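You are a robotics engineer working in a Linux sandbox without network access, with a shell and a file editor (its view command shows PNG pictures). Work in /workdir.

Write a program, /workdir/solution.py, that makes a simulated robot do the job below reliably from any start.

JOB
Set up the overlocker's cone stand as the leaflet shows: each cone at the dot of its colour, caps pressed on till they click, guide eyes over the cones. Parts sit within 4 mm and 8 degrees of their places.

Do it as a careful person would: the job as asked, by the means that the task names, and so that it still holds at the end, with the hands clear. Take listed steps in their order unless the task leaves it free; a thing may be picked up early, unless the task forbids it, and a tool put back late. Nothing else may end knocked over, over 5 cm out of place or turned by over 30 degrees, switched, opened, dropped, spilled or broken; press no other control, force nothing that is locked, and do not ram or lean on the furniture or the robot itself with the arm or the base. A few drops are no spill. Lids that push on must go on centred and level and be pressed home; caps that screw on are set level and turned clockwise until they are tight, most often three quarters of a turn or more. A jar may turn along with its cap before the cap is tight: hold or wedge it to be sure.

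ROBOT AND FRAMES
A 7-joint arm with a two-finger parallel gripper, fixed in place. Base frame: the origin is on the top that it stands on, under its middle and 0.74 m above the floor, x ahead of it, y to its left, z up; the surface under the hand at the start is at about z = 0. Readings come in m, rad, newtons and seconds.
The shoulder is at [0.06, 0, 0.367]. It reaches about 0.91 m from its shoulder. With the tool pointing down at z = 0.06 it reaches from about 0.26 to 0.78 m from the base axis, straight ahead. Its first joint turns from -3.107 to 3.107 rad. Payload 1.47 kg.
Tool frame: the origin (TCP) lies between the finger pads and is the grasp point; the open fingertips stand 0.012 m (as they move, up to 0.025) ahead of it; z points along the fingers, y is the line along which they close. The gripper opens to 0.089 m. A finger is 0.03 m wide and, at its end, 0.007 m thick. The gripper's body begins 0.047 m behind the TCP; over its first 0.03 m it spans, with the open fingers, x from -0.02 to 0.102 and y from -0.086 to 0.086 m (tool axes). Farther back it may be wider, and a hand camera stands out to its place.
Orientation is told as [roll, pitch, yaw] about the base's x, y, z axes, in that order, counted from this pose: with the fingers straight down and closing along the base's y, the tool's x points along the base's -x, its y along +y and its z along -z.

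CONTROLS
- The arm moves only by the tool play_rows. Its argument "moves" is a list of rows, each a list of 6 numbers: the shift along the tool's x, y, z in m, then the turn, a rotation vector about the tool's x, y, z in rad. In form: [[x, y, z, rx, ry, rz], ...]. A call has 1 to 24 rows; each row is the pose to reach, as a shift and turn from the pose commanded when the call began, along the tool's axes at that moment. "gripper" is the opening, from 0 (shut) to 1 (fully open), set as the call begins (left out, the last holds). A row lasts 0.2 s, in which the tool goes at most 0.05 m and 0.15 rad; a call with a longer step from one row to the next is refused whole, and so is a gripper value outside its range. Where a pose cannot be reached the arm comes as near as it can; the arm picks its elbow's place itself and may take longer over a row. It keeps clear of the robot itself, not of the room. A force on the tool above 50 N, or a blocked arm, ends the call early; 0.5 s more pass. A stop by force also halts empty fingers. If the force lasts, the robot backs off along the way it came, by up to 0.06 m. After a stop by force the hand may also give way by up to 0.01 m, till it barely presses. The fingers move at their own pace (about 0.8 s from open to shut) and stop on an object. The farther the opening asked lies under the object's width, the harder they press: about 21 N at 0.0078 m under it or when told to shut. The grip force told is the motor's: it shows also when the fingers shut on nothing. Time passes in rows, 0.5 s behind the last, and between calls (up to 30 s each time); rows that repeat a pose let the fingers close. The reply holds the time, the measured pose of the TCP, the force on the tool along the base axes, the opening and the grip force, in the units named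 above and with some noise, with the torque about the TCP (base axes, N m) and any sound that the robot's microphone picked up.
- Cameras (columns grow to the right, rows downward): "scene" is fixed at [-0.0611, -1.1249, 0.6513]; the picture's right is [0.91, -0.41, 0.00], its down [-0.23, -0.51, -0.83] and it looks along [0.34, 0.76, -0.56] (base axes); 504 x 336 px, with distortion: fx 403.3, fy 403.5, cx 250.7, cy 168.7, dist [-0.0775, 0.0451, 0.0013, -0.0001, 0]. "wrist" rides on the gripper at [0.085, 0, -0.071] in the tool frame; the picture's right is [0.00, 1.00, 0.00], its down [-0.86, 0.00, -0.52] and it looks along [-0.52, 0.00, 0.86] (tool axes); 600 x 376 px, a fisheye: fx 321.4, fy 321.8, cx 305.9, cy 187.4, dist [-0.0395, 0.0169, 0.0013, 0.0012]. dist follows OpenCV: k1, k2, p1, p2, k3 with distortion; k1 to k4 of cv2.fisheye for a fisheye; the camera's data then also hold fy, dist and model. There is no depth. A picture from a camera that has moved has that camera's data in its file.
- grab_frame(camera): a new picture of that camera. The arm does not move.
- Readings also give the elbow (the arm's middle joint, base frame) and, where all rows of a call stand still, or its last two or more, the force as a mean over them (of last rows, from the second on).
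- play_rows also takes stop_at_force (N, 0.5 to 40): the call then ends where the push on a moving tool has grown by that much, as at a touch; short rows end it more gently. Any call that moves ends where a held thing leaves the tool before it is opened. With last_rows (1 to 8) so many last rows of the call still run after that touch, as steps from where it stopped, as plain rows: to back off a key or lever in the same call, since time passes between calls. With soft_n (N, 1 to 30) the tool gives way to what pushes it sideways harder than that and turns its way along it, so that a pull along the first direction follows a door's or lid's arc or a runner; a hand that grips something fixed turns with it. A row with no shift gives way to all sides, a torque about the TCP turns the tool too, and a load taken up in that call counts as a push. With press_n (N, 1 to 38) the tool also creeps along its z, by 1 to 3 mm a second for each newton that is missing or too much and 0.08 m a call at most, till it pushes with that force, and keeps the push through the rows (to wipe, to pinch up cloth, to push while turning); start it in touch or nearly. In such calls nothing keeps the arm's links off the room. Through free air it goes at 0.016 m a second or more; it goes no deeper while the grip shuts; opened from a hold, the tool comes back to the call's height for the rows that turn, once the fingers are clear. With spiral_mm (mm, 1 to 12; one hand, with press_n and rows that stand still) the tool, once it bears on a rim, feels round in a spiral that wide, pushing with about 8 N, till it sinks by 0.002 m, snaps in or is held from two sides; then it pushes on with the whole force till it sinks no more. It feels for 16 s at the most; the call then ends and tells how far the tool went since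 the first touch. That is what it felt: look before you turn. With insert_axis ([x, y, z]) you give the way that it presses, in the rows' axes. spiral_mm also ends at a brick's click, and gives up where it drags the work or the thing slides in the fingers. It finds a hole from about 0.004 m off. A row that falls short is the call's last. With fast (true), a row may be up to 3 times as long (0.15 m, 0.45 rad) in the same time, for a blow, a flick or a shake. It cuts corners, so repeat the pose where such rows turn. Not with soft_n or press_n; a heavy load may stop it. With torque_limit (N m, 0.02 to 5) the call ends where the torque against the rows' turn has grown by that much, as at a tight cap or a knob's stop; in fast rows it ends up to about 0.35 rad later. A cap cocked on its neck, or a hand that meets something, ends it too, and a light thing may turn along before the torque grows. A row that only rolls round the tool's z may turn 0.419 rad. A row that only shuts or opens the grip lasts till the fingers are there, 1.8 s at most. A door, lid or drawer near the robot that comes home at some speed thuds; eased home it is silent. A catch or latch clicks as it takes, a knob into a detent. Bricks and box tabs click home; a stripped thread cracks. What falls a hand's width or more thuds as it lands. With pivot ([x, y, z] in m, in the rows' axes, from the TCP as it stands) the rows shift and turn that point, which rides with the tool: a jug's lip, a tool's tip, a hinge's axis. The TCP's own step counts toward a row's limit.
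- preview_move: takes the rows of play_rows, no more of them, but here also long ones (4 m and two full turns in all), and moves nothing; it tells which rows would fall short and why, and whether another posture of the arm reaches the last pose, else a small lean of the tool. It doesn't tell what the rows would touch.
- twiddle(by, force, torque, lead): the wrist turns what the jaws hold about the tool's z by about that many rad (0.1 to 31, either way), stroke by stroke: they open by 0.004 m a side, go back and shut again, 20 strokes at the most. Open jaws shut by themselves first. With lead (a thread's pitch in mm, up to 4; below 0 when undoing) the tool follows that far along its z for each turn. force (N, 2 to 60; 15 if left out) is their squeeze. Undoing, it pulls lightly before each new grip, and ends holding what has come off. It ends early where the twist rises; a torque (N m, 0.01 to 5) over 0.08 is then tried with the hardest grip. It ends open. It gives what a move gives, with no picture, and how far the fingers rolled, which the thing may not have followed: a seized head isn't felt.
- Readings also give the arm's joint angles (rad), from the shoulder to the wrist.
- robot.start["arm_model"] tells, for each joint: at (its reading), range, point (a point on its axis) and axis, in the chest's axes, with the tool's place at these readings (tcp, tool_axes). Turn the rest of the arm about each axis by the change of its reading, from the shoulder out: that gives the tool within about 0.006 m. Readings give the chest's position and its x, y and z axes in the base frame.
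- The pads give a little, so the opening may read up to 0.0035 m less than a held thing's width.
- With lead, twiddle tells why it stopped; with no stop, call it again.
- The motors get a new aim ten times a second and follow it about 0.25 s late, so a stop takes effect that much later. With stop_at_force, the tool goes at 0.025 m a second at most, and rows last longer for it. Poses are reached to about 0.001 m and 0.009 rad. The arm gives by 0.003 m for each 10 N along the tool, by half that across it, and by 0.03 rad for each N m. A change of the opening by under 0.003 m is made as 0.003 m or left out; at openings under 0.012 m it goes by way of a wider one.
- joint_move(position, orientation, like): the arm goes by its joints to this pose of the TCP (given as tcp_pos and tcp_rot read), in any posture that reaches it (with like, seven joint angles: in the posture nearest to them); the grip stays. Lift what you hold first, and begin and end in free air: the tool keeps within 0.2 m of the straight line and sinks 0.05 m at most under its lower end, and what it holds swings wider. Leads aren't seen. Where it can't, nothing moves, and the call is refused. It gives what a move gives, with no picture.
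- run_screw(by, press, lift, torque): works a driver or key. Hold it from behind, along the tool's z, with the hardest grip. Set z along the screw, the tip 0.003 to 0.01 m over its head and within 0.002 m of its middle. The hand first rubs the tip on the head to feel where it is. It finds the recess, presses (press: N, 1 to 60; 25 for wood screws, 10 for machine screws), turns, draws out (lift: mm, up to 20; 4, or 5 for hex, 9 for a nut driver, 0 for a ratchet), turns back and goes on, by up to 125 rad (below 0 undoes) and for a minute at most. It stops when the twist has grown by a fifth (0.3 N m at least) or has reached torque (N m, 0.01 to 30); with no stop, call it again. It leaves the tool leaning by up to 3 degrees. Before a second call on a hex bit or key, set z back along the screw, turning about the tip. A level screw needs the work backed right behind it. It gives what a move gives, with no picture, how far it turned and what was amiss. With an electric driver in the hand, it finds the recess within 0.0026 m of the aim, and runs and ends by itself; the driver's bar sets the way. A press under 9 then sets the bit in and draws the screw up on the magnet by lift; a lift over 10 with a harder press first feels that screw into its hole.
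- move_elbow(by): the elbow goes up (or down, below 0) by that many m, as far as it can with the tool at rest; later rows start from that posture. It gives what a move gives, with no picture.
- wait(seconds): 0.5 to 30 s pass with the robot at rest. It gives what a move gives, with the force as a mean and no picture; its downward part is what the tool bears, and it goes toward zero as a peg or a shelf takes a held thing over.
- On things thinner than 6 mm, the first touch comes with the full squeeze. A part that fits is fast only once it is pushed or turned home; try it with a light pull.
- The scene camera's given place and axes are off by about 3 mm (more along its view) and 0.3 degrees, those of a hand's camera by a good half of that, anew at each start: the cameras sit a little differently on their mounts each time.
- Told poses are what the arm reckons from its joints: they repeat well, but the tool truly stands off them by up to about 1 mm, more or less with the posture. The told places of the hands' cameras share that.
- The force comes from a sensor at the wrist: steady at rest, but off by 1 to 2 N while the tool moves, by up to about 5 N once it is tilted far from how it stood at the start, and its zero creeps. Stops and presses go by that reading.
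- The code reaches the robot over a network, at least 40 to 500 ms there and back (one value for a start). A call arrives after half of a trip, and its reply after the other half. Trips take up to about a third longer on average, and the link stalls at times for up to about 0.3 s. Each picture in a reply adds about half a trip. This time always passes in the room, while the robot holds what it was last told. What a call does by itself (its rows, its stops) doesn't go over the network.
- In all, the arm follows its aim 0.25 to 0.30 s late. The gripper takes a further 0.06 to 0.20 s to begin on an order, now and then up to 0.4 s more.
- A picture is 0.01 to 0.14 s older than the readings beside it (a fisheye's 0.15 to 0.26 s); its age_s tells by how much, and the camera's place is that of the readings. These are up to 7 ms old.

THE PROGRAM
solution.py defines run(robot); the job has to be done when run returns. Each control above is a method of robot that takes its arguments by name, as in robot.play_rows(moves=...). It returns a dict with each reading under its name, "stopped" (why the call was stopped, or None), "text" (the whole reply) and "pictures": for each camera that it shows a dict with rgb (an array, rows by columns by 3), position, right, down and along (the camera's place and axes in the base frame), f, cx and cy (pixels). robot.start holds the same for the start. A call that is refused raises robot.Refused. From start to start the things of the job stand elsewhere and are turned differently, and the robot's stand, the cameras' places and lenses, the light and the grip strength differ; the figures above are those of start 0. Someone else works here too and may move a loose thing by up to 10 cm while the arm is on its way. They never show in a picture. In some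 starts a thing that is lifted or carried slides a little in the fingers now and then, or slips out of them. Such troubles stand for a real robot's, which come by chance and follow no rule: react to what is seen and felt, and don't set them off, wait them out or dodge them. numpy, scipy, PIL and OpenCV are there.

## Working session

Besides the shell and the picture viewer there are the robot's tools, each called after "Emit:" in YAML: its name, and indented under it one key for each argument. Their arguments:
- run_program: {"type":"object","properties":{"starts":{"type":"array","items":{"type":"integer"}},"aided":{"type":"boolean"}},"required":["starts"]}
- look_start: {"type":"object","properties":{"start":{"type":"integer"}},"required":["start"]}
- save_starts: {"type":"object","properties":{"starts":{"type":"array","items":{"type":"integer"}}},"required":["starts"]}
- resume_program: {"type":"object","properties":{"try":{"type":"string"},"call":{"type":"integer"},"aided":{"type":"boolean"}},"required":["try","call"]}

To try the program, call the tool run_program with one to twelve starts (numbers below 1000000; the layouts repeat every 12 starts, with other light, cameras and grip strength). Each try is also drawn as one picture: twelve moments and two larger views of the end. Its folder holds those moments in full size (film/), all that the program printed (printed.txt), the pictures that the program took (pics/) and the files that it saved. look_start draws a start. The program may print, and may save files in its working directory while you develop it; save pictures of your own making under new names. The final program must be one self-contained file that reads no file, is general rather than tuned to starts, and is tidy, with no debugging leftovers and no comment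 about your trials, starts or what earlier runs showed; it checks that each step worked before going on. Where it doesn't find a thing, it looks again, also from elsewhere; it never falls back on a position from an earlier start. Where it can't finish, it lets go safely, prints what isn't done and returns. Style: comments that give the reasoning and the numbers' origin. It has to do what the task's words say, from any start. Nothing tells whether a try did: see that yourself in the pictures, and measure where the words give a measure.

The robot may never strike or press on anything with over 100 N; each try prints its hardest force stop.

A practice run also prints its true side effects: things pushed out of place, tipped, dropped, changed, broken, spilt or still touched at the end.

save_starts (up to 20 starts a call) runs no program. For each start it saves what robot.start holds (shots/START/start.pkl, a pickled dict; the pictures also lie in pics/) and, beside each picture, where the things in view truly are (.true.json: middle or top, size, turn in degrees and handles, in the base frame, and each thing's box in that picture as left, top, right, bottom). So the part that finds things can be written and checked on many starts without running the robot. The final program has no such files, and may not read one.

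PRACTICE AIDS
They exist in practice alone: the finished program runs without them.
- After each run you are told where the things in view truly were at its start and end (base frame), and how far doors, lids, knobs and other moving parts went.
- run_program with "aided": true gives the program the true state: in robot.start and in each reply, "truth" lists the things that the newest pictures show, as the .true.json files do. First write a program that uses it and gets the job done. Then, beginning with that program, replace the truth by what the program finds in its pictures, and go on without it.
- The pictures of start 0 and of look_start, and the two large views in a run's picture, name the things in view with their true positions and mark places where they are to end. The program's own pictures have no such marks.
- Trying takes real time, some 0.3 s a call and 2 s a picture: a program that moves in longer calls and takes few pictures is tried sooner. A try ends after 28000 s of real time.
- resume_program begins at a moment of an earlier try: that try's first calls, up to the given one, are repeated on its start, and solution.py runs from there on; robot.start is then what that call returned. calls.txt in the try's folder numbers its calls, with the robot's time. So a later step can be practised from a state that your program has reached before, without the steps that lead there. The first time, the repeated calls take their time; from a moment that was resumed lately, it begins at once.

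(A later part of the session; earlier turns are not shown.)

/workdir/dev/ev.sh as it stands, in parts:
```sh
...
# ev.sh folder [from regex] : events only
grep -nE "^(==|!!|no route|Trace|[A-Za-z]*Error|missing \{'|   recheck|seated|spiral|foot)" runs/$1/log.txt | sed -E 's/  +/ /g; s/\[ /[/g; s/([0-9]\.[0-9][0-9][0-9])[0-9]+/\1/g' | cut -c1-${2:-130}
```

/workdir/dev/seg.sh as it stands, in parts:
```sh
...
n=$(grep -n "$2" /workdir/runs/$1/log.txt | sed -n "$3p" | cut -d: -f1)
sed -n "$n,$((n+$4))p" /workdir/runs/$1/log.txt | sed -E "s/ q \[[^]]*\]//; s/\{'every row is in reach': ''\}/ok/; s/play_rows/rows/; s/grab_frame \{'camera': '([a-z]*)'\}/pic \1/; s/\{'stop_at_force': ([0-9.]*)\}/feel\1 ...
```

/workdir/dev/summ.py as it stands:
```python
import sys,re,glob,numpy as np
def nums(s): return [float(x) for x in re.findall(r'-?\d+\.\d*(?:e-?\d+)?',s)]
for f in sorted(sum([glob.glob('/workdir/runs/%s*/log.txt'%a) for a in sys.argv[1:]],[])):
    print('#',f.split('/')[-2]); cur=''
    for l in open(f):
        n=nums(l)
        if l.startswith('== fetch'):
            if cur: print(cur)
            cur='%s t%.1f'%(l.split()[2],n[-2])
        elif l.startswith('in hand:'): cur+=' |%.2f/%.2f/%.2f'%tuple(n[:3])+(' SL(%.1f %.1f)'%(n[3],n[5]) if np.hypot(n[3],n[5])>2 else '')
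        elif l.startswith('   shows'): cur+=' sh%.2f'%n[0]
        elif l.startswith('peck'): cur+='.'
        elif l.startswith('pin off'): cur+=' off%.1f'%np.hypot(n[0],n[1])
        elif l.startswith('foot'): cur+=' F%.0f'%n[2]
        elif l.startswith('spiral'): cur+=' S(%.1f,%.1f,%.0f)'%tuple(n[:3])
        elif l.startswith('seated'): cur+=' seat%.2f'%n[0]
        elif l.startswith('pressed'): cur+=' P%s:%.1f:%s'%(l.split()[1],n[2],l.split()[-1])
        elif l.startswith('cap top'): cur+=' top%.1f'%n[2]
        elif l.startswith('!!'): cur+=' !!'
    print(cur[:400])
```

```bash
cd /workdir; ls runs | tail -7; for s in 0 1 2 3 4 6; do echo "## $s"; python3 dev/summ.py 017_start$s | grep "^pad" | sed -E 's/\.{4,}/..../g' | cut -c1-170 | head -4; grep -E "'gripper': 0.404" runs/017_start$s/log.txt | sed -E 's/.* w ([0-9.]+ [0-9.]+).*/\1/' | head -4 | tr '\n' ';'; echo; done; echo; python3 dev/summ.py 014 010 | grep -E "^pad" | cut -c1-110 | head -40 | awk '{printf "%s; ", $0}' | sed -E 's/sh[0-9.]+ //g; s/\|[0-9./]+ //g; s/ seat[0-9.]+//g; s/pad //g' | cut -c1-1500
```

```text
016_start9
017_start0
017_start1
017_start2
017_start3
017_start4
017_start6
## 0
pad t0.2 off0.8 F50 S(2.5,-2.2,46) F45 S(1.8,-1.3,40) F40 S(1.1,-0.8,31) F31 seat0.75
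pad t0.0 off1.5 F48 S(-1.9,1.7,44) F44 S(-1.3,2.0,39) F39 S(-1.7,2.3,33) F32 seat0.91
pad t-0.2 off0.7 F50 S(0.0,-1.2,43) F42 S(0.3,-0.9,37) F37 seat0.98
pad t0.5 off0.7 F75 F60 S(-1.5,3.0,58) F58 S(-0.5,0.8,53) F53 S(-1.0,0.6,52) F52.... off1.8 F56 S(-0.2,0.2,55) F55 S(0.1,0.2,54) F54 S(-0.6,1.2,54) F53 S(0.8,-1.6,51) F50
0.0391 9.1;0.0396 7.6;0.0396 8.5;0.0401 8.0;
## 1
pad t0.0 off0.5 F48 S(-2.6,0.2,47) F47 S(-3.9,-0.8,41) F41 S(-3.7,-0.5,33) F33 seat0.88
pad t0.2 off0.1 F55 F51 S(-0.4,0.6,49) F49 S(-1.5,0.2,49) F49 S(0.0,0.9,43) F43.... off1.2 F48 S(0.8,0.8,47) F47 S(-0.9,0.1,47) F47 S(1.1,0.6,39) F38 S(1.2,0.3,32) F31 se
pad t-0.0 off0.5 F48 S(-1.9,0.5,47) F47 S(0.3,0.4,46) F46 S(-0.2,0.4,45) F45 S(-0.1,0.0,44) F44.... off0.6 F41 S(0.3,-0.1,40) F40 S(-0.9,-0.2,39) F38 S(-0.3,0.7,37) F36 S
pad t-0.0 off0.5 F46 S(0.5,-0.0,46) F46 S(0.0,0.2,45) F44 S(0.8,0.4,39) F38 S(-0.2,1.5,32) F32 seat0.82
0.0395 7.2;0.0392 7.4;0.0392 7.2;0.0395 7.5;
## 2
pad t-0.0 off0.5 F62 F48 S(-0.5,0.5,48) F47 S(0.1,0.8,47) F47 S(0.2,0.4,47) F47.... off2.6 F61 S(-0.0,0.5,47) F47 S(-0.1,0.9,46) F46 S(0.7,0.6,45) F45 S(0.3,0.1,45) F45..
pad t0.2 off0.5 F50 S(-2.0,0.6,49) F48 S(-1.1,0.2,48) F48 S(-1.9,-0.2,48) F48 S(-1.8,-0.4,48) F47.... off1.1 F45 S(0.4,0.9,45) F44 S(0.7,0.8,44) F43 S(1.0,-0.1,43) F42 S(
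pad t0.0 off1.4 F48 S(0.1,0.9,48) F48 S(0.6,0.7,48) F48 S(2.0,0.0,47) F47 S(2.2,0.0,45) F44.... off1.4 F44 S(0.8,0.2,43) F42 S(2.2,0.1,42) F42 S(2.1,-0.1,41) F41 S(1.8,0.
pad t-0.0 off0.8 F49 S(-0.4,0.4,48) F47 S(-0.5,0.7,48) F47 S(1.7,0.0,46) F46 S(0.1,0.2,46) F46.... off0.9 F45 S(0.7,0.4,45) F44 S(1.1,0.0,44) F44 S(1.6,-0.1,43) F42 S(2.5
0.0397 11.2;0.0397 10.5;0.0397 11.2;0.0391 9.8;
## 3
pad t0.2 off1.0 F50 S(0.1,0.0,49) F49 S(0.7,-0.7,49) F49 S(0.9,-1.2,48) F48 S(1.1,-1.7,48) F48.... off2.4 F47 S(-0.1,0.1,47) F46 S(-0.3,0.4,46) F46 S(-0.5,-0.1,46) F45 S(
pad t0.0 off0.5 F48 S(-0.1,-0.1,48) F47 S(0.5,0.0,47) F47 S(0.3,-0.5,47) F47 S(0.7,-0.1,47) F47.... off0.5 F47 S(0.0,0.7,46) F46 S(-0.3,0.4,46) F45 S(0.4,-0.1,45) F45 S(0
pad t0.0 off0.5 F48 S(0.1,-0.2,47) F47 S(0.1,0.2,47) F47 S(-0.1,-0.3,47) F46 S(0.4,-0.1,45) F45.... off0.6 F44 S(0.2,-0.8,43) F42 S(0.8,-1.2,40) F40 S(0.6,-1.3,36) F35 se
pad t-0.2 off0.3 F50 S(0.2,-0.1,50) F50 S(0.5,-0.7,49) F49 S(0.6,-0.8,49) F49 S(0.8,-1.3,48) F48.... off0.7 F48 S(0.5,-0.2,47) F47 S(1.0,-0.7,47) F46 S(0.7,-0.8,46) F45 S
0.0391 9.8;0.0396 9.8;0.0389 7.8;0.0391 8.6;
## 4
pad t0.2 off0.7 F51 S(-0.8,-0.5,50) F49 S(-0.8,-0.2,49) F49 S(-0.8,-0.8,48) F48 S(-0.6,-0.9,48) F48.... off1.8 F62 S(-0.1,0.3,48) F47 S(-1.5,-0.1,45) F45 S(-1.1,-0.6,44) 
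pad t0.0 !!
pad t0.0 off0.2 F63 S(-1.4,-0.1,48) F48 S(-1.8,0.3,48) F48 S(-2.1,0.6,47) F47 S(-2.0,0.5,47) F47.... off0.1 F47 S(-1.1,0.1,46) F46 S(-1.6,-0.3,46) F46 S(-1.6,-0.0,45) F45
pad t-0.0 off0.5 F49 S(-1.2,-0.3,48) F48 S(-1.3,-0.2,48) F48 S(-1.3,-0.4,47) F46 S(-0.9,-0.6,46) F46.... off1.1 F45 S(-0.6,-0.4,45) F44 S(-0.9,-1.0,44) F44 S(-1.0,-0.8,45
0.0387 7.7;0.0359 0.0;0.0393 10.1;0.0385 10.6;
## 6
pad t-0.0 off0.8 F49 S(-1.4,1.0,48) F48 S(-0.0,0.7,46) F46 S(-0.1,0.6,46) F45 S(-0.5,-0.1,44) F43.... off3.3 F55 S(0.2,0.6,38) F38 S(0.5,0.3,35) F34 seat0.85
pad t-0.0 off2.0 F49 S(-0.1,0.5,48) F47 S(0.0,0.5,46) F45 S(0.5,-0.0,45) F44 S(0.5,0.1,45) F44.... off1.5 F43 S(-1.3,0.8,44) F43 S(1.7,-0.2,42) F42 S(2.1,0.2,40) F40 S(1.
pad t0.0 off0.4 F48 S(0.1,0.3,47) F47 S(-1.9,0.7,46) F46 S(-0.9,0.7,46) F45 S(-0.6,0.5,45) F44.... off0.4 F43 S(-1.6,0.8,44) F43 S(-0.5,0.8,42) F41 S(-0.7,0.2,38) F38 S(-
pad t-0.2 off1.2 F50 S(1.4,-0.3,47) F47 S(2.0,-0.7,44) F42 S(1.7,-1.9,40) F40 S(1.6,-2.1,40) F40.... off0.8 F48 S(2.3,-0.9,40) F40 S(2.8,-0.5,39) F38 S(3.3,-1.1,38) F37 S
0.0389 8.0;0.0393 8.2;0.0389 9.3;0.0389 7.9;

t0.2 off0.6 F51 S(-0.4,-1.2,44) F44 S(-0.4,-1.0,4); t0.0 off0.2 F47 S(-2.3,1.1,-7); t-0.2 off0.3 F50 S(-1.0,-0.0,-1); t0.3 off1.0 F69 F55 S(-1.0,-0.4,48) F48 S(-1.1,-0.5,26) F24........................; t0.0 off0.6 F46 S(-0.2,-0.2,-7); t0.5 off1.0 F60 S(-0.6,-0.4,-12); t0.5 off0.9 F60 S(0.1,-0.1,-3); t0.0 off0.2 F48 S(-0.6,-0.2,1); t-0.0 off0.4 F46 S(-0.4,0.8,-8); t-0.0 off0.4 F48 S(0.6,0.6,-7); t0.0 off0.2 F49 S(0.6,0.7,-7); t-0.2 off0.9 F52 S(0.2,0.9,1); t0.2 off1.2 F51 S(-0.5,0.8,-4); t0.0 off0.6 F42 F-0; t-0.5 off0.5 F58 S(0.4,0.4,18) F18 S(-1.8,1.5,-10); t0.2 off1.1 F49 S(0.3,0.7,-7); t0.0 off1.1 F48 S(-0.2,0.5,-5); t0.3 !!; t0.0 off0.4 F47 S(0.0,0.6,36) F36 F29 F22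; t0.5 off0.9 F59 S(-1.4,-0.0,53) F51 S(-1.1,-0.1,-4); t0.5 off1.1 F59 S(-1.3,-0.2,3); t-0.0 off0.3 F46 S(0.1,-0.4,6) F4; t0.0 off0.3 F48 S(-0.5,0.2,42) F31; t0.0 off0.1 F48 S(-0.8,0.2,42) F38 S(-1.4,0.8,-8); t0.2 off0.5 F49 S(-0.8,-0.1,48) F48 S(-1.2,0.3,42) F42 S(-3.3,-0.8,13) F12; t0.2 off1.1 F-0; t0.0 !!; t-0.3 off0.3 F54 S(-1.4,-0.1,-2); t-0.0 off0.2 F48 S(0.1,-0.7,-7); t0.0 off1.1 F48 S(0.6,0.7,1); t0.2 off0.7 F51 S(0.7,0.3,42) F42 S(0.3,0.2,-6); t0.5 !!; t0.5 off1.1 F59 S(-0.3,1.0,11) F8; t-0.2 !!; t-0.2 !!; t-0.0 off0.3 F47 S(1.0,-0.9,41) F40 S(0.1,0.3,32) F31; 
```

```bash
cd /workdir && n=$(grep -n "seated ('mast'" runs/017_start3/log.txt | head -1 | cut -d: -f1); sed -n "$n,$((n+45))p" runs/017_start3/log.txt | sed -E "s/F \[[^]]*\]//; s/  +/ /g; s/\{'every row is in reach': ''\}/ok/" | cut -c1-170 | head -30; grep -n "confirm bar" runs/017_start3/log.txt | head -8 | cut -c1-120
```

```text
seated ('mast', None) support 0.75 seen 0.83 [ 0.0761 0.2589 -0.0189] 0.016803284660336926
!! setback bar no bar is to be seen where the hand can take it
 2285 preview_move ok
 2286 play_rows 9 3804.5 [0.3422, -0.3505, 0.3596] [-0.002, 0.0, 1.564] w 0.018 0.1 q [-0.45 -0.09 -0.43 2.04 -0.04 1.18 0.72] 
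elbow room 0.045
swing [-0.45 -0.09 -0.43 2.04 -0.04 1.18 0.72] [-0.89 -0.08 -0. 2.04 0. 1.19 -0. ] 0.03
 2287 joint_move 0 3806.3 [0.3427, -0.35, 0.3598] [-0.002, 0.002, 2.25] w 0.018 0.1 q [-0.86 -0.09 -0.04 2.04 -0. 1.18 0. ] 
 2288 preview_move ok
 2289 play_rows 9 {'gripper': 1.0} 3809.0 [0.3588, -0.359, 0.3599] [-0.003, 0.232, 1.237] w 0.0883 0.1 q [-0.87 -0.11 0.08 2.1 -0.23 1.05 1.22] 
 2290 play_rows 10 {'gripper': 1.0} 3811.7 [0.3696, -0.3643, 0.3229] [-0.002, 0.379, 0.567] w 0.0883 0.1 q [-0.82 0.11 0.12 1.94 -0.4 1.24 2.04] 
elbow room 0.045
 2291 grab_frame {'camera': 'wrist'} 
 2292 preview_move ok
 2293 play_rows 9 {'gripper': 1.0} 3814.7 [0.3422, -0.3866, 0.3226] [-0.003, 0.381, 1.632] w 0.0883 0.0 q [-0.85 -0.15 -0.02 2.33 -0.36 0.69 0.89] 
 2294 play_rows 9 {'gripper': 1.0} 3817.3 [0.3129, -0.4064, 0.3223] [0.0, 0.382, 2.703] w 0.0883 0.0 q [-0.69 -0.17 -0.39 2.33 0.26 0.67 -0.83] 
 2295 play_rows 9 {'gripper': 1.0} 3819.8 [0.282, -0.4233, 0.3224] [0.004, 0.382, -2.52] w 0.0883 0.1 q [-0.72 0.13 -0.56 1.93 0.45 1.26 -2.08] 
 2296 play_rows 3 {'gripper': 1.0} 3821.0 [0.2822, -0.4233, 0.3225] [0.004, 0.382, -2.522] w 0.0883 0.0 q [-0.72 0.13 -0.56 1.93 0.45 1.26 -2.08] 
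elbow room 0.045
 2297 grab_frame {'camera': 'wrist'} 
sight stand support 0.92 seen 0.41 [ 0.1226 -0.4285 0.9513 -6.0091 -2.6116 1.2031]
sight stand support 0.94 seen 0.41 [ 0.4393 -0.1823 0.0656 -15.1921 -3.2265 -0.2261]
 confirm bar [ 0.2212 -0.4083] moved 0.7 2 support 0.77 like 0.79
 hole -0.008234501
missing {}
!! setback bar no bar is to be seen where the hand can take it
 2298 preview_move ok
 2299 play_rows 8 3831.5 [0.2694, -0.3986, 0.3604] [0.002, 0.0, -2.52] w 0.0883 0.2 q [-0.61 -0.1 -0.46 2.04 -0.04 1.18 -1.67] 
elbow room 0.045
swing [-0.61 -0.1 -0.46 2.04 -0.04 1.18 -1.67] [-1.09 -0.08 -0. 2.04 0. 1.19 -0. ] 0.03
 2300 joint_move 0 3834.4 [0.2694, -0.3985, 0.3598] [0.003, 0.002, 2.056] w 0.0883 0.1 q [-1.06 -0.09 -0.02 2.04 -0. 1.18 0. ] 
66:   confirm bar [ 0.2213 -0.4086] moved 5.9 5 support 0.76 like 0.68
68:   confirm bar [ 0.2213 -0.4126] moved 34.3 5 support 0.72 like 0.69
70:   confirm bar [ 0.2414 -0.3456] moved 29.5 4 support 0.60 like 0.06
71:   confirm bar [ 0.22   -0.3406] moved 14.2 5 support 0.53 like 0.39
958:   confirm bar [ 0.2214 -0.4081] moved 0.5 2 support 0.74 like 0.62
985:   confirm bar [ 0.2207 -0.4089] moved 1.1 2 support 0.80 like 0.50
1003:   confirm bar [ 0.2203 -0.4094] moved 0.6 1 support 0.72 like 0.26
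1702:   confirm bar [ 0.2214 -0.4101] moved 1.3 2 support 0.73 like 0.73
```

```bash
cd /workdir && ls && wc -l src/*.py && cat src/70_planning.py
```

```text
dev
pics
runs
shots
solution.py
src
start0
   204 src/10_geometry.py
    78 src/20_shapes.py
   195 src/30_camera.py
    89 src/35_spotting.py
   136 src/40_kinematics.py
    97 src/50_arm.py
   356 src/60_bench.py
   224 src/70_planning.py
   489 src/80_job.py
  1868 total
# ---------------------------------------------------------------- planning grasps and routes

class Grip:
    """How a kind of part is held. `floor` is the height over the part's foot of the fingers' lowest corner.
    A tilted finger meets the part's axis at most `rise` above that corner, and `depth` behind its tip."""

    def __init__(self, width, floor, rise, depth=0.0, sides=range(0, 360, 15), squash=0.0):
        self.width, self.floor, self.rise, self.depth, self.sides = width, floor, rise, depth, np.radians(sides)
        # 7 mm a side to come in, 4 mm a side to let go; 9 mm under the width gives the full grip on a rigid
        # part. Felt holds steadily once it is squashed by 11 mm, which takes 8 N, and its hole is still open.
        self.open, self.loose, self.squash = width + 0.014, width + 0.008, squash
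        self.shut = width - max(0.009, squash + 0.0025)

    def hold(self, side, tilt):
        """The tool's pose in the part's frame. The fingers' faces stay along the part's axis."""
        along = min(0.015, self.rise / max(abs(np.sin(tilt)), 1e-6))
        point = [np.sign(tilt) * (0.015 - along), 0, fingertip(self.width) - self.depth]
        axes = hand_turn(side, tilt)
        return pose((self.floor + along * abs(np.sin(tilt)) + self.depth * np.cos(tilt)) * UP - axes @ point, axes)


# Each floor keeps about 2 mm over the table or over the wider part of the thing below.
GRIPS = {"pad": Grip(0.0494, 0.0018, 0.0015, squash=0.011), "holder": Grip(0.0154, 0.0258, 0.003),
         "cone": Grip(0.043, 0.036, 0.015, 0.014), "cap": Grip(0.0158, 0.0045, 0.003),
         "mast": Grip(0.0098, 0.16, 0.015, 0.014, range(0, 360, 90)), "bar": Grip(0.0198, 0.003, 0.004, sides=(0, 180))}
TILTS = (0, -0.2, 0.2, -0.35, 0.35, -0.5, 0.5, -0.65, 0.65, -0.8, -0.95, -1.1, -1.25)
# The hand looks at a part from this far back; a part waits this high over its pin while the hand looks.
APPROACH, HOVER = 0.1, 0.02


def backed(tool, by):
    return tool @ pose((0, 0, -by))


def hull(opening):
    """Points all over the hand, in the tool's frame."""
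    return np.vstack([HAND.skin, fingers(opening).skin])


def room(tools, points, obstacles):
    """For each tool pose, how far its points stay from the obstacles, up to 30 mm; none under the table."""
    points = carried(tools, points)
    return np.where(points[..., 2].min(1) > 0.0005, clearance(points, obstacles, 0.03), -1)


def elbow_room(chain, joints, obstacles):
    """For each posture, how far the forearm stays from the obstacles, up to 45 mm; the table counts as 20 mm
    nearer than it is. The robot itself keeps it off its column."""
    links = chain.links(joints)
    return np.minimum(clearance(links, [thing for thing in obstacles if thing[0] is not COLUMN], 0.1),
                      links[..., 2].min(1) - 0.02) - 0.055


def strain(chain, tools, obstacles=(), slack=0.2):
    """How awkward the arm is at these poses: 0 when easy, infinite out of reach or with the forearm within
    10 mm of something. Past 2.75 rad the elbow is folded shut, under 0.9 it is nearly straight; with joint 6
    below 0 the forearm points back at the column."""
    joints, reached = chain.plain(np.asarray(tools))
    free = elbow_room(chain, joints, obstacles)
    excess = np.maximum([joints[:, 3] - 2.75, 0.9 - joints[:, 3], -0.2 - joints[:, 5], 0.04 - free], 0)
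    cost = (2, 2, 1, 25) @ excess + 0.05 * np.abs(joints[:, 6])
    return np.where(reached & (free > 0.01) & (chain.slack(joints) > slack), cost, np.inf)


def ranked(chain, stacks, costs, points, obstacles, least, tried=()):
    """Yields the stacks of tool poses that are in reach and at least that clear: the easy, roomy ones first,
    and last those that are like a pose `tried` in vain."""
    if not len(stacks):
        return
    stacks = np.asarray(stacks)
    costs = costs + np.maximum(strain(chain, stacks[:, 0], obstacles), strain(chain, stacks[:, -1], obstacles))
    for tool in tried:
        angles = np.linalg.norm(rotvec(stacks[:, 0, :3, :3] @ tool[:3, :3].T), axis=1)
        costs = costs + np.maximum(0, 1 - angles) * (np.linalg.norm(stacks[:, 0, :3, 3] - tool[:3, 3], axis=1) < 0.04)
    queue = sorted((cost, False, index) for index, cost in enumerate(costs) if np.isfinite(cost))
    while queue:
        cost, checked, index = heapq.heappop(queue)
        if checked:
            yield stacks[index]
            continue
        free = room(stacks[index], points, obstacles).min()
        if free > least:
            heapq.heappush(queue, (cost + 40 * max(0.012 - free, 0), True, index))


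def grasps(chain, part, obstacles, tried):
    """Stacks of poses from the grasp back along the fingers, which is the way the hand comes in."""
    grip = GRIPS[part.kind]
    choices = list(itertools.product(grip.sides, TILTS))
    stacks = [[backed(part.pose @ grip.hold(*choice), by) for by in np.linspace(0, APPROACH, 5)] for choice in choices]
    return ranked(chain, stacks, np.abs(choices)[:, 1], hull(grip.open), obstacles, 0.003, tried)


def placings(chain, kind, hold, seat, entry, obstacles, tried=()):
    """Stacks of poses from where the part is let go up to where it hovers over the height `entry`."""
    grip, depth, low = GRIPS[kind], entry - seat[2, 3], 0
    if kind == "pad":
        # The pin is longer than the fingers: a pad is let go before the palm meets it, and slides down the rest.
        lifts = np.arange(0, 0.06, 0.002)
        pin = apply(hold, np.outer(np.linspace(0, depth, 30), UP)[None] - np.outer(lifts, UP)[:, None])
        low = lifts[np.argmax(HAND.distance(pin).min(1) > 0.007)]
    stacks = [[seat @ pose(height * UP, turn(z=side)) @ inverse(hold) for height in np.linspace(low, depth + HOVER, 5)]
              for side in (grip.sides if kind != "bar" else [0])]
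    return ranked(chain, stacks, np.zeros(len(stacks)), hull(grip.loose), obstacles, 0.002, tried)


# Where a part that is astray can be pinched: the point, the part's width there, and the turn about x that
# lays the fingers' line across it. A lying holder or cap is wide enough off the table only at its rim.
PINCHES = {"pad": [((0, 0, 0.005), 0.0494, 0)],
           "holder": [((0, 0, 0.033), 0.0154, 0), ((0, 0, 0.001), 0.0322, 0)],
           "cone": [((0, 0, 0.04), 0.043, 0)],
           "cap": [((0, 0, 0.013), 0.0158, 0), ((0, 0, 0.0012), 0.03, 0)],
           "mast": [((0, 0, 0.17), 0.0098, 0)],
           "bar": [((x, 0, 0.0088), width, roll) for x in (0, -0.075, 0.075)
                   for width, roll in ((0.0198, 0), (0.0177, np.pi / 2))]}
# Turns that leave a part looking the same.
TWINS = {**{kind: [pose(rotation=turn(z=spin)) for spin in np.radians(range(0, 360, 15))] for kind in ROUND},
         "mast": [flip @ pose(rotation=turn(z=spin)) for spin in np.radians(range(0, 360, 90))
                  for flip in (np.eye(4), END_FOR_END)],
         "bar": [np.eye(4)]}
# A part let go at this lean still falls upright: it is half of the lean at which it would topple.
SAFE_LEAN = {"pad": 0.4, "holder": 0.45, "cone": 0.3, "cap": 0.55, "mast": 0, "bar": 0}


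def pinches(kind, at, width, roll):
    """Yields (cost, tool pose in the part's frame) for the ways to pinch it there with nothing wider between
    the fingers and the palm clear. A pinch near a finger's edge costs more."""
    # The mast's flat faces hold without the fingertips reaching its axis, which lies only 5 mm over the table.
    tip, short = fingertip(width), 0.003 * (kind == "mast")
    for side, tilt, across, depth in itertools.product((0, np.pi), np.arange(-15, 17) * np.pi / 16,
                                                       (-0.011, -0.006, 0, 0.006, 0.011), (0.003, 0.007, 0.014)):
        axes = turn(x=roll) @ hand_turn(side, tilt)
        tool = pose(at - axes @ (across, 0, tip - depth + short), axes)
        points = apply(inverse(tool), SHAPES[kind].skin)
        between = points[(np.abs(points[:, 0]) < 0.017) & (points[:, 2] < tip + 0.002)]
        if (np.abs(between[:, 1]).max(initial=0) < width / 2 + 0.0012
                and HAND.distance(points[points[:, 2] < -0.035]).min(initial=1) > 0.005):
            yield 25 * abs(across) + 0.002 / depth, tool


def leanings(kind, tool, rest, points):
    """Yields (cost, tool pose) for setting a part down at the origin, so held and to rest so. The fingers' line
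    stays level, so that neither is under the part; the hand's `points` stay 3 mm over the table."""
    line = rest @ tool[:3, 1]
    if np.abs(line[:2]).max() > 0.995:
        for share in (0, -0.5, 0.5, -1, 1) if rest[2, 2] > 0.9 and SAFE_LEAN[kind] else (0,):
            hand = laid(SHAPES[kind], turn(*share * SAFE_LEAN[kind] * line) @ rest, np.zeros(2), 0.001) @ tool
            drop, tilt = max(0, 0.003 - apply(hand, points)[:, 2].min()), np.pi - lean_of(hand)
            if drop < (0.012 if kind in ROUND else 0.002) and tilt < 1.3:
                yield share ** 2 + drop / 0.012 + tilt ** 2 / 2, shifted(hand, drop * UP)


def pinchings(chain, part, pinch, rest, obstacles, tried):
    """Like `grasps`, for a part that is astray and is to be set down so as to rest so (None: put in its place)."""
    points, found = hull(pinch[1] + 0.014), {}
    for cost, tool in pinches(part.kind, *pinch):
        # Over its place the hand must have the camera on top, to see the stand.
        onward = ([1 - tool[2, 0]] * int(tool[2, 2] < -0.3) if rest is None
                  else [cost for cost, _ in leanings(part.kind, tool, rest, points)])
        for hand in (part.pose @ twin @ tool for twin in TWINS[part.kind] if onward):
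            if abs(hand[2, 1]) < 0.35 and hand[2, 2] < -0.3 and hand[2, 3] + (points @ hand[2, :3]).min() > 0.0012:
                found[(hand.round(4) + 0.0).tobytes()] = (
                    cost + min(onward) + 2 * abs(hand[2, 1]) + (np.pi - lean_of(hand)) ** 2 / 2, hand)
    found = sorted(found.values(), key=lambda one: one[0])
    for first in range(0, len(found), 600):
        costs, hands = zip(*found[first:first + 600])
        stacks = [[backed(hand, by) for by in np.linspace(0, APPROACH, 5)] for hand in hands]
        yield from ranked(chain, stacks, costs, points, obstacles, 0.002, tried)


def wide_open(load):
    """An opening that leaves a round part free to fall upright between the fingers."""
    return 2 * load.part.shape.solids[0].r0 + 0.008 if load.part.kind in ROUND else load.grip.open


def restings(chain, load, rest, spots, obstacles):
    """Stacks of poses for setting a part down at one of the spots: where it is let go, the way back along the
    fingers, and the way down to it."""
    kind, hold, points = load.part.kind, load.hold, hull(wide_open(load))
    # Twins that give the hand the same slope differ only by a turn about the vertical.
    ways = {tuple(hand[2].round(2)): (cost, hand) for twin in TWINS[kind]
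            for cost, hand in leanings(kind, inverse(hold @ twin), rest, points)}
    stacks, costs = [], []
    for (rank, spot), yaw, (cost, hand) in itertools.product(enumerate(spots), np.radians(range(0, 360, 30)), ways.values()):
        hand = pose(spot, turn(z=yaw)) @ hand
        stacks.append([hand, backed(hand, 0.03), backed(hand, 0.06), shifted(hand, 0.02 * UP), shifted(hand, 0.04 * UP)])
        # A lying part is best taken again if it lies across the arm.
        along = abs((hand @ hold)[:3, 0 if kind == "bar" else 2] @ unit(spot - AXIS))
        costs.append(cost + 0.1 * rank + along * (rest[2, 2] < 0.9))
    return ranked(chain, stacks, costs, np.vstack([points, apply(hold, SHAPES[kind].skin)]), obstacles, 0.008)


def exists(stacks):
    return next(stacks, None) is not None


def route(arm, goal, points, obstacles):
    """Poses from where the hand is to the goal: up, across and down, as low as is clear by 20 mm (or nearly by
    as much as the two ends are). Near the arm's column and at full stretch it goes up on a slant, and if need
    be the hand comes more upright as it does."""
    start, end = polar(arm.aim), polar(goal)
    ends = room([arm.aim, goal], points, obstacles)
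    need = min(0.02, ends.min() - 0.2 * abs(ends.min()))
    heights = np.arange(max(start[2], end[2]), 0.46, 0.04) if ends[1] > 0 else []
    for lean, height, (near, far) in itertools.product((1, 0.3), heights, ((0.27, 0.8), (0.36, 0.65), (0.42, 0.52))):
        tops = [np.r_[corner[0], np.clip(corner[1], near, far), height, corner[3], lean * corner[4:]]
                for corner in (start, end)]
        corners = [start] + tops + [end]
        checked = curved(corners, 0.015) + [goal]
        if (room(checked, points, obstacles).min() >= need
                and np.isfinite(strain(arm.chain, checked[:2:-3] or [goal], obstacles, 0.1)).all()):
            return curved(corners) + [goal]


def overlook(target, side=0.0, height=0.42):
    """A pose whose camera looks down at a place from that height: from straight above at middle distance,
    from further out near the arm's column, from further in at the end of its reach."""
    out = (target - AXIS)[:2]
    azimuth, distance = heading(out), np.linalg.norm(out)
    radius = min(max(0.3 + 0.42 * distance, distance), 0.74)
    axes = hand_turn(azimuth + side, np.arctan2(radius - distance, height) * np.cos(side) - 0.54 * np.cos(side / 2))
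    return pose(from_polar(azimuth, radius, height, 0)[:3, 3] - axes @ CAMERA_AT, axes)
```

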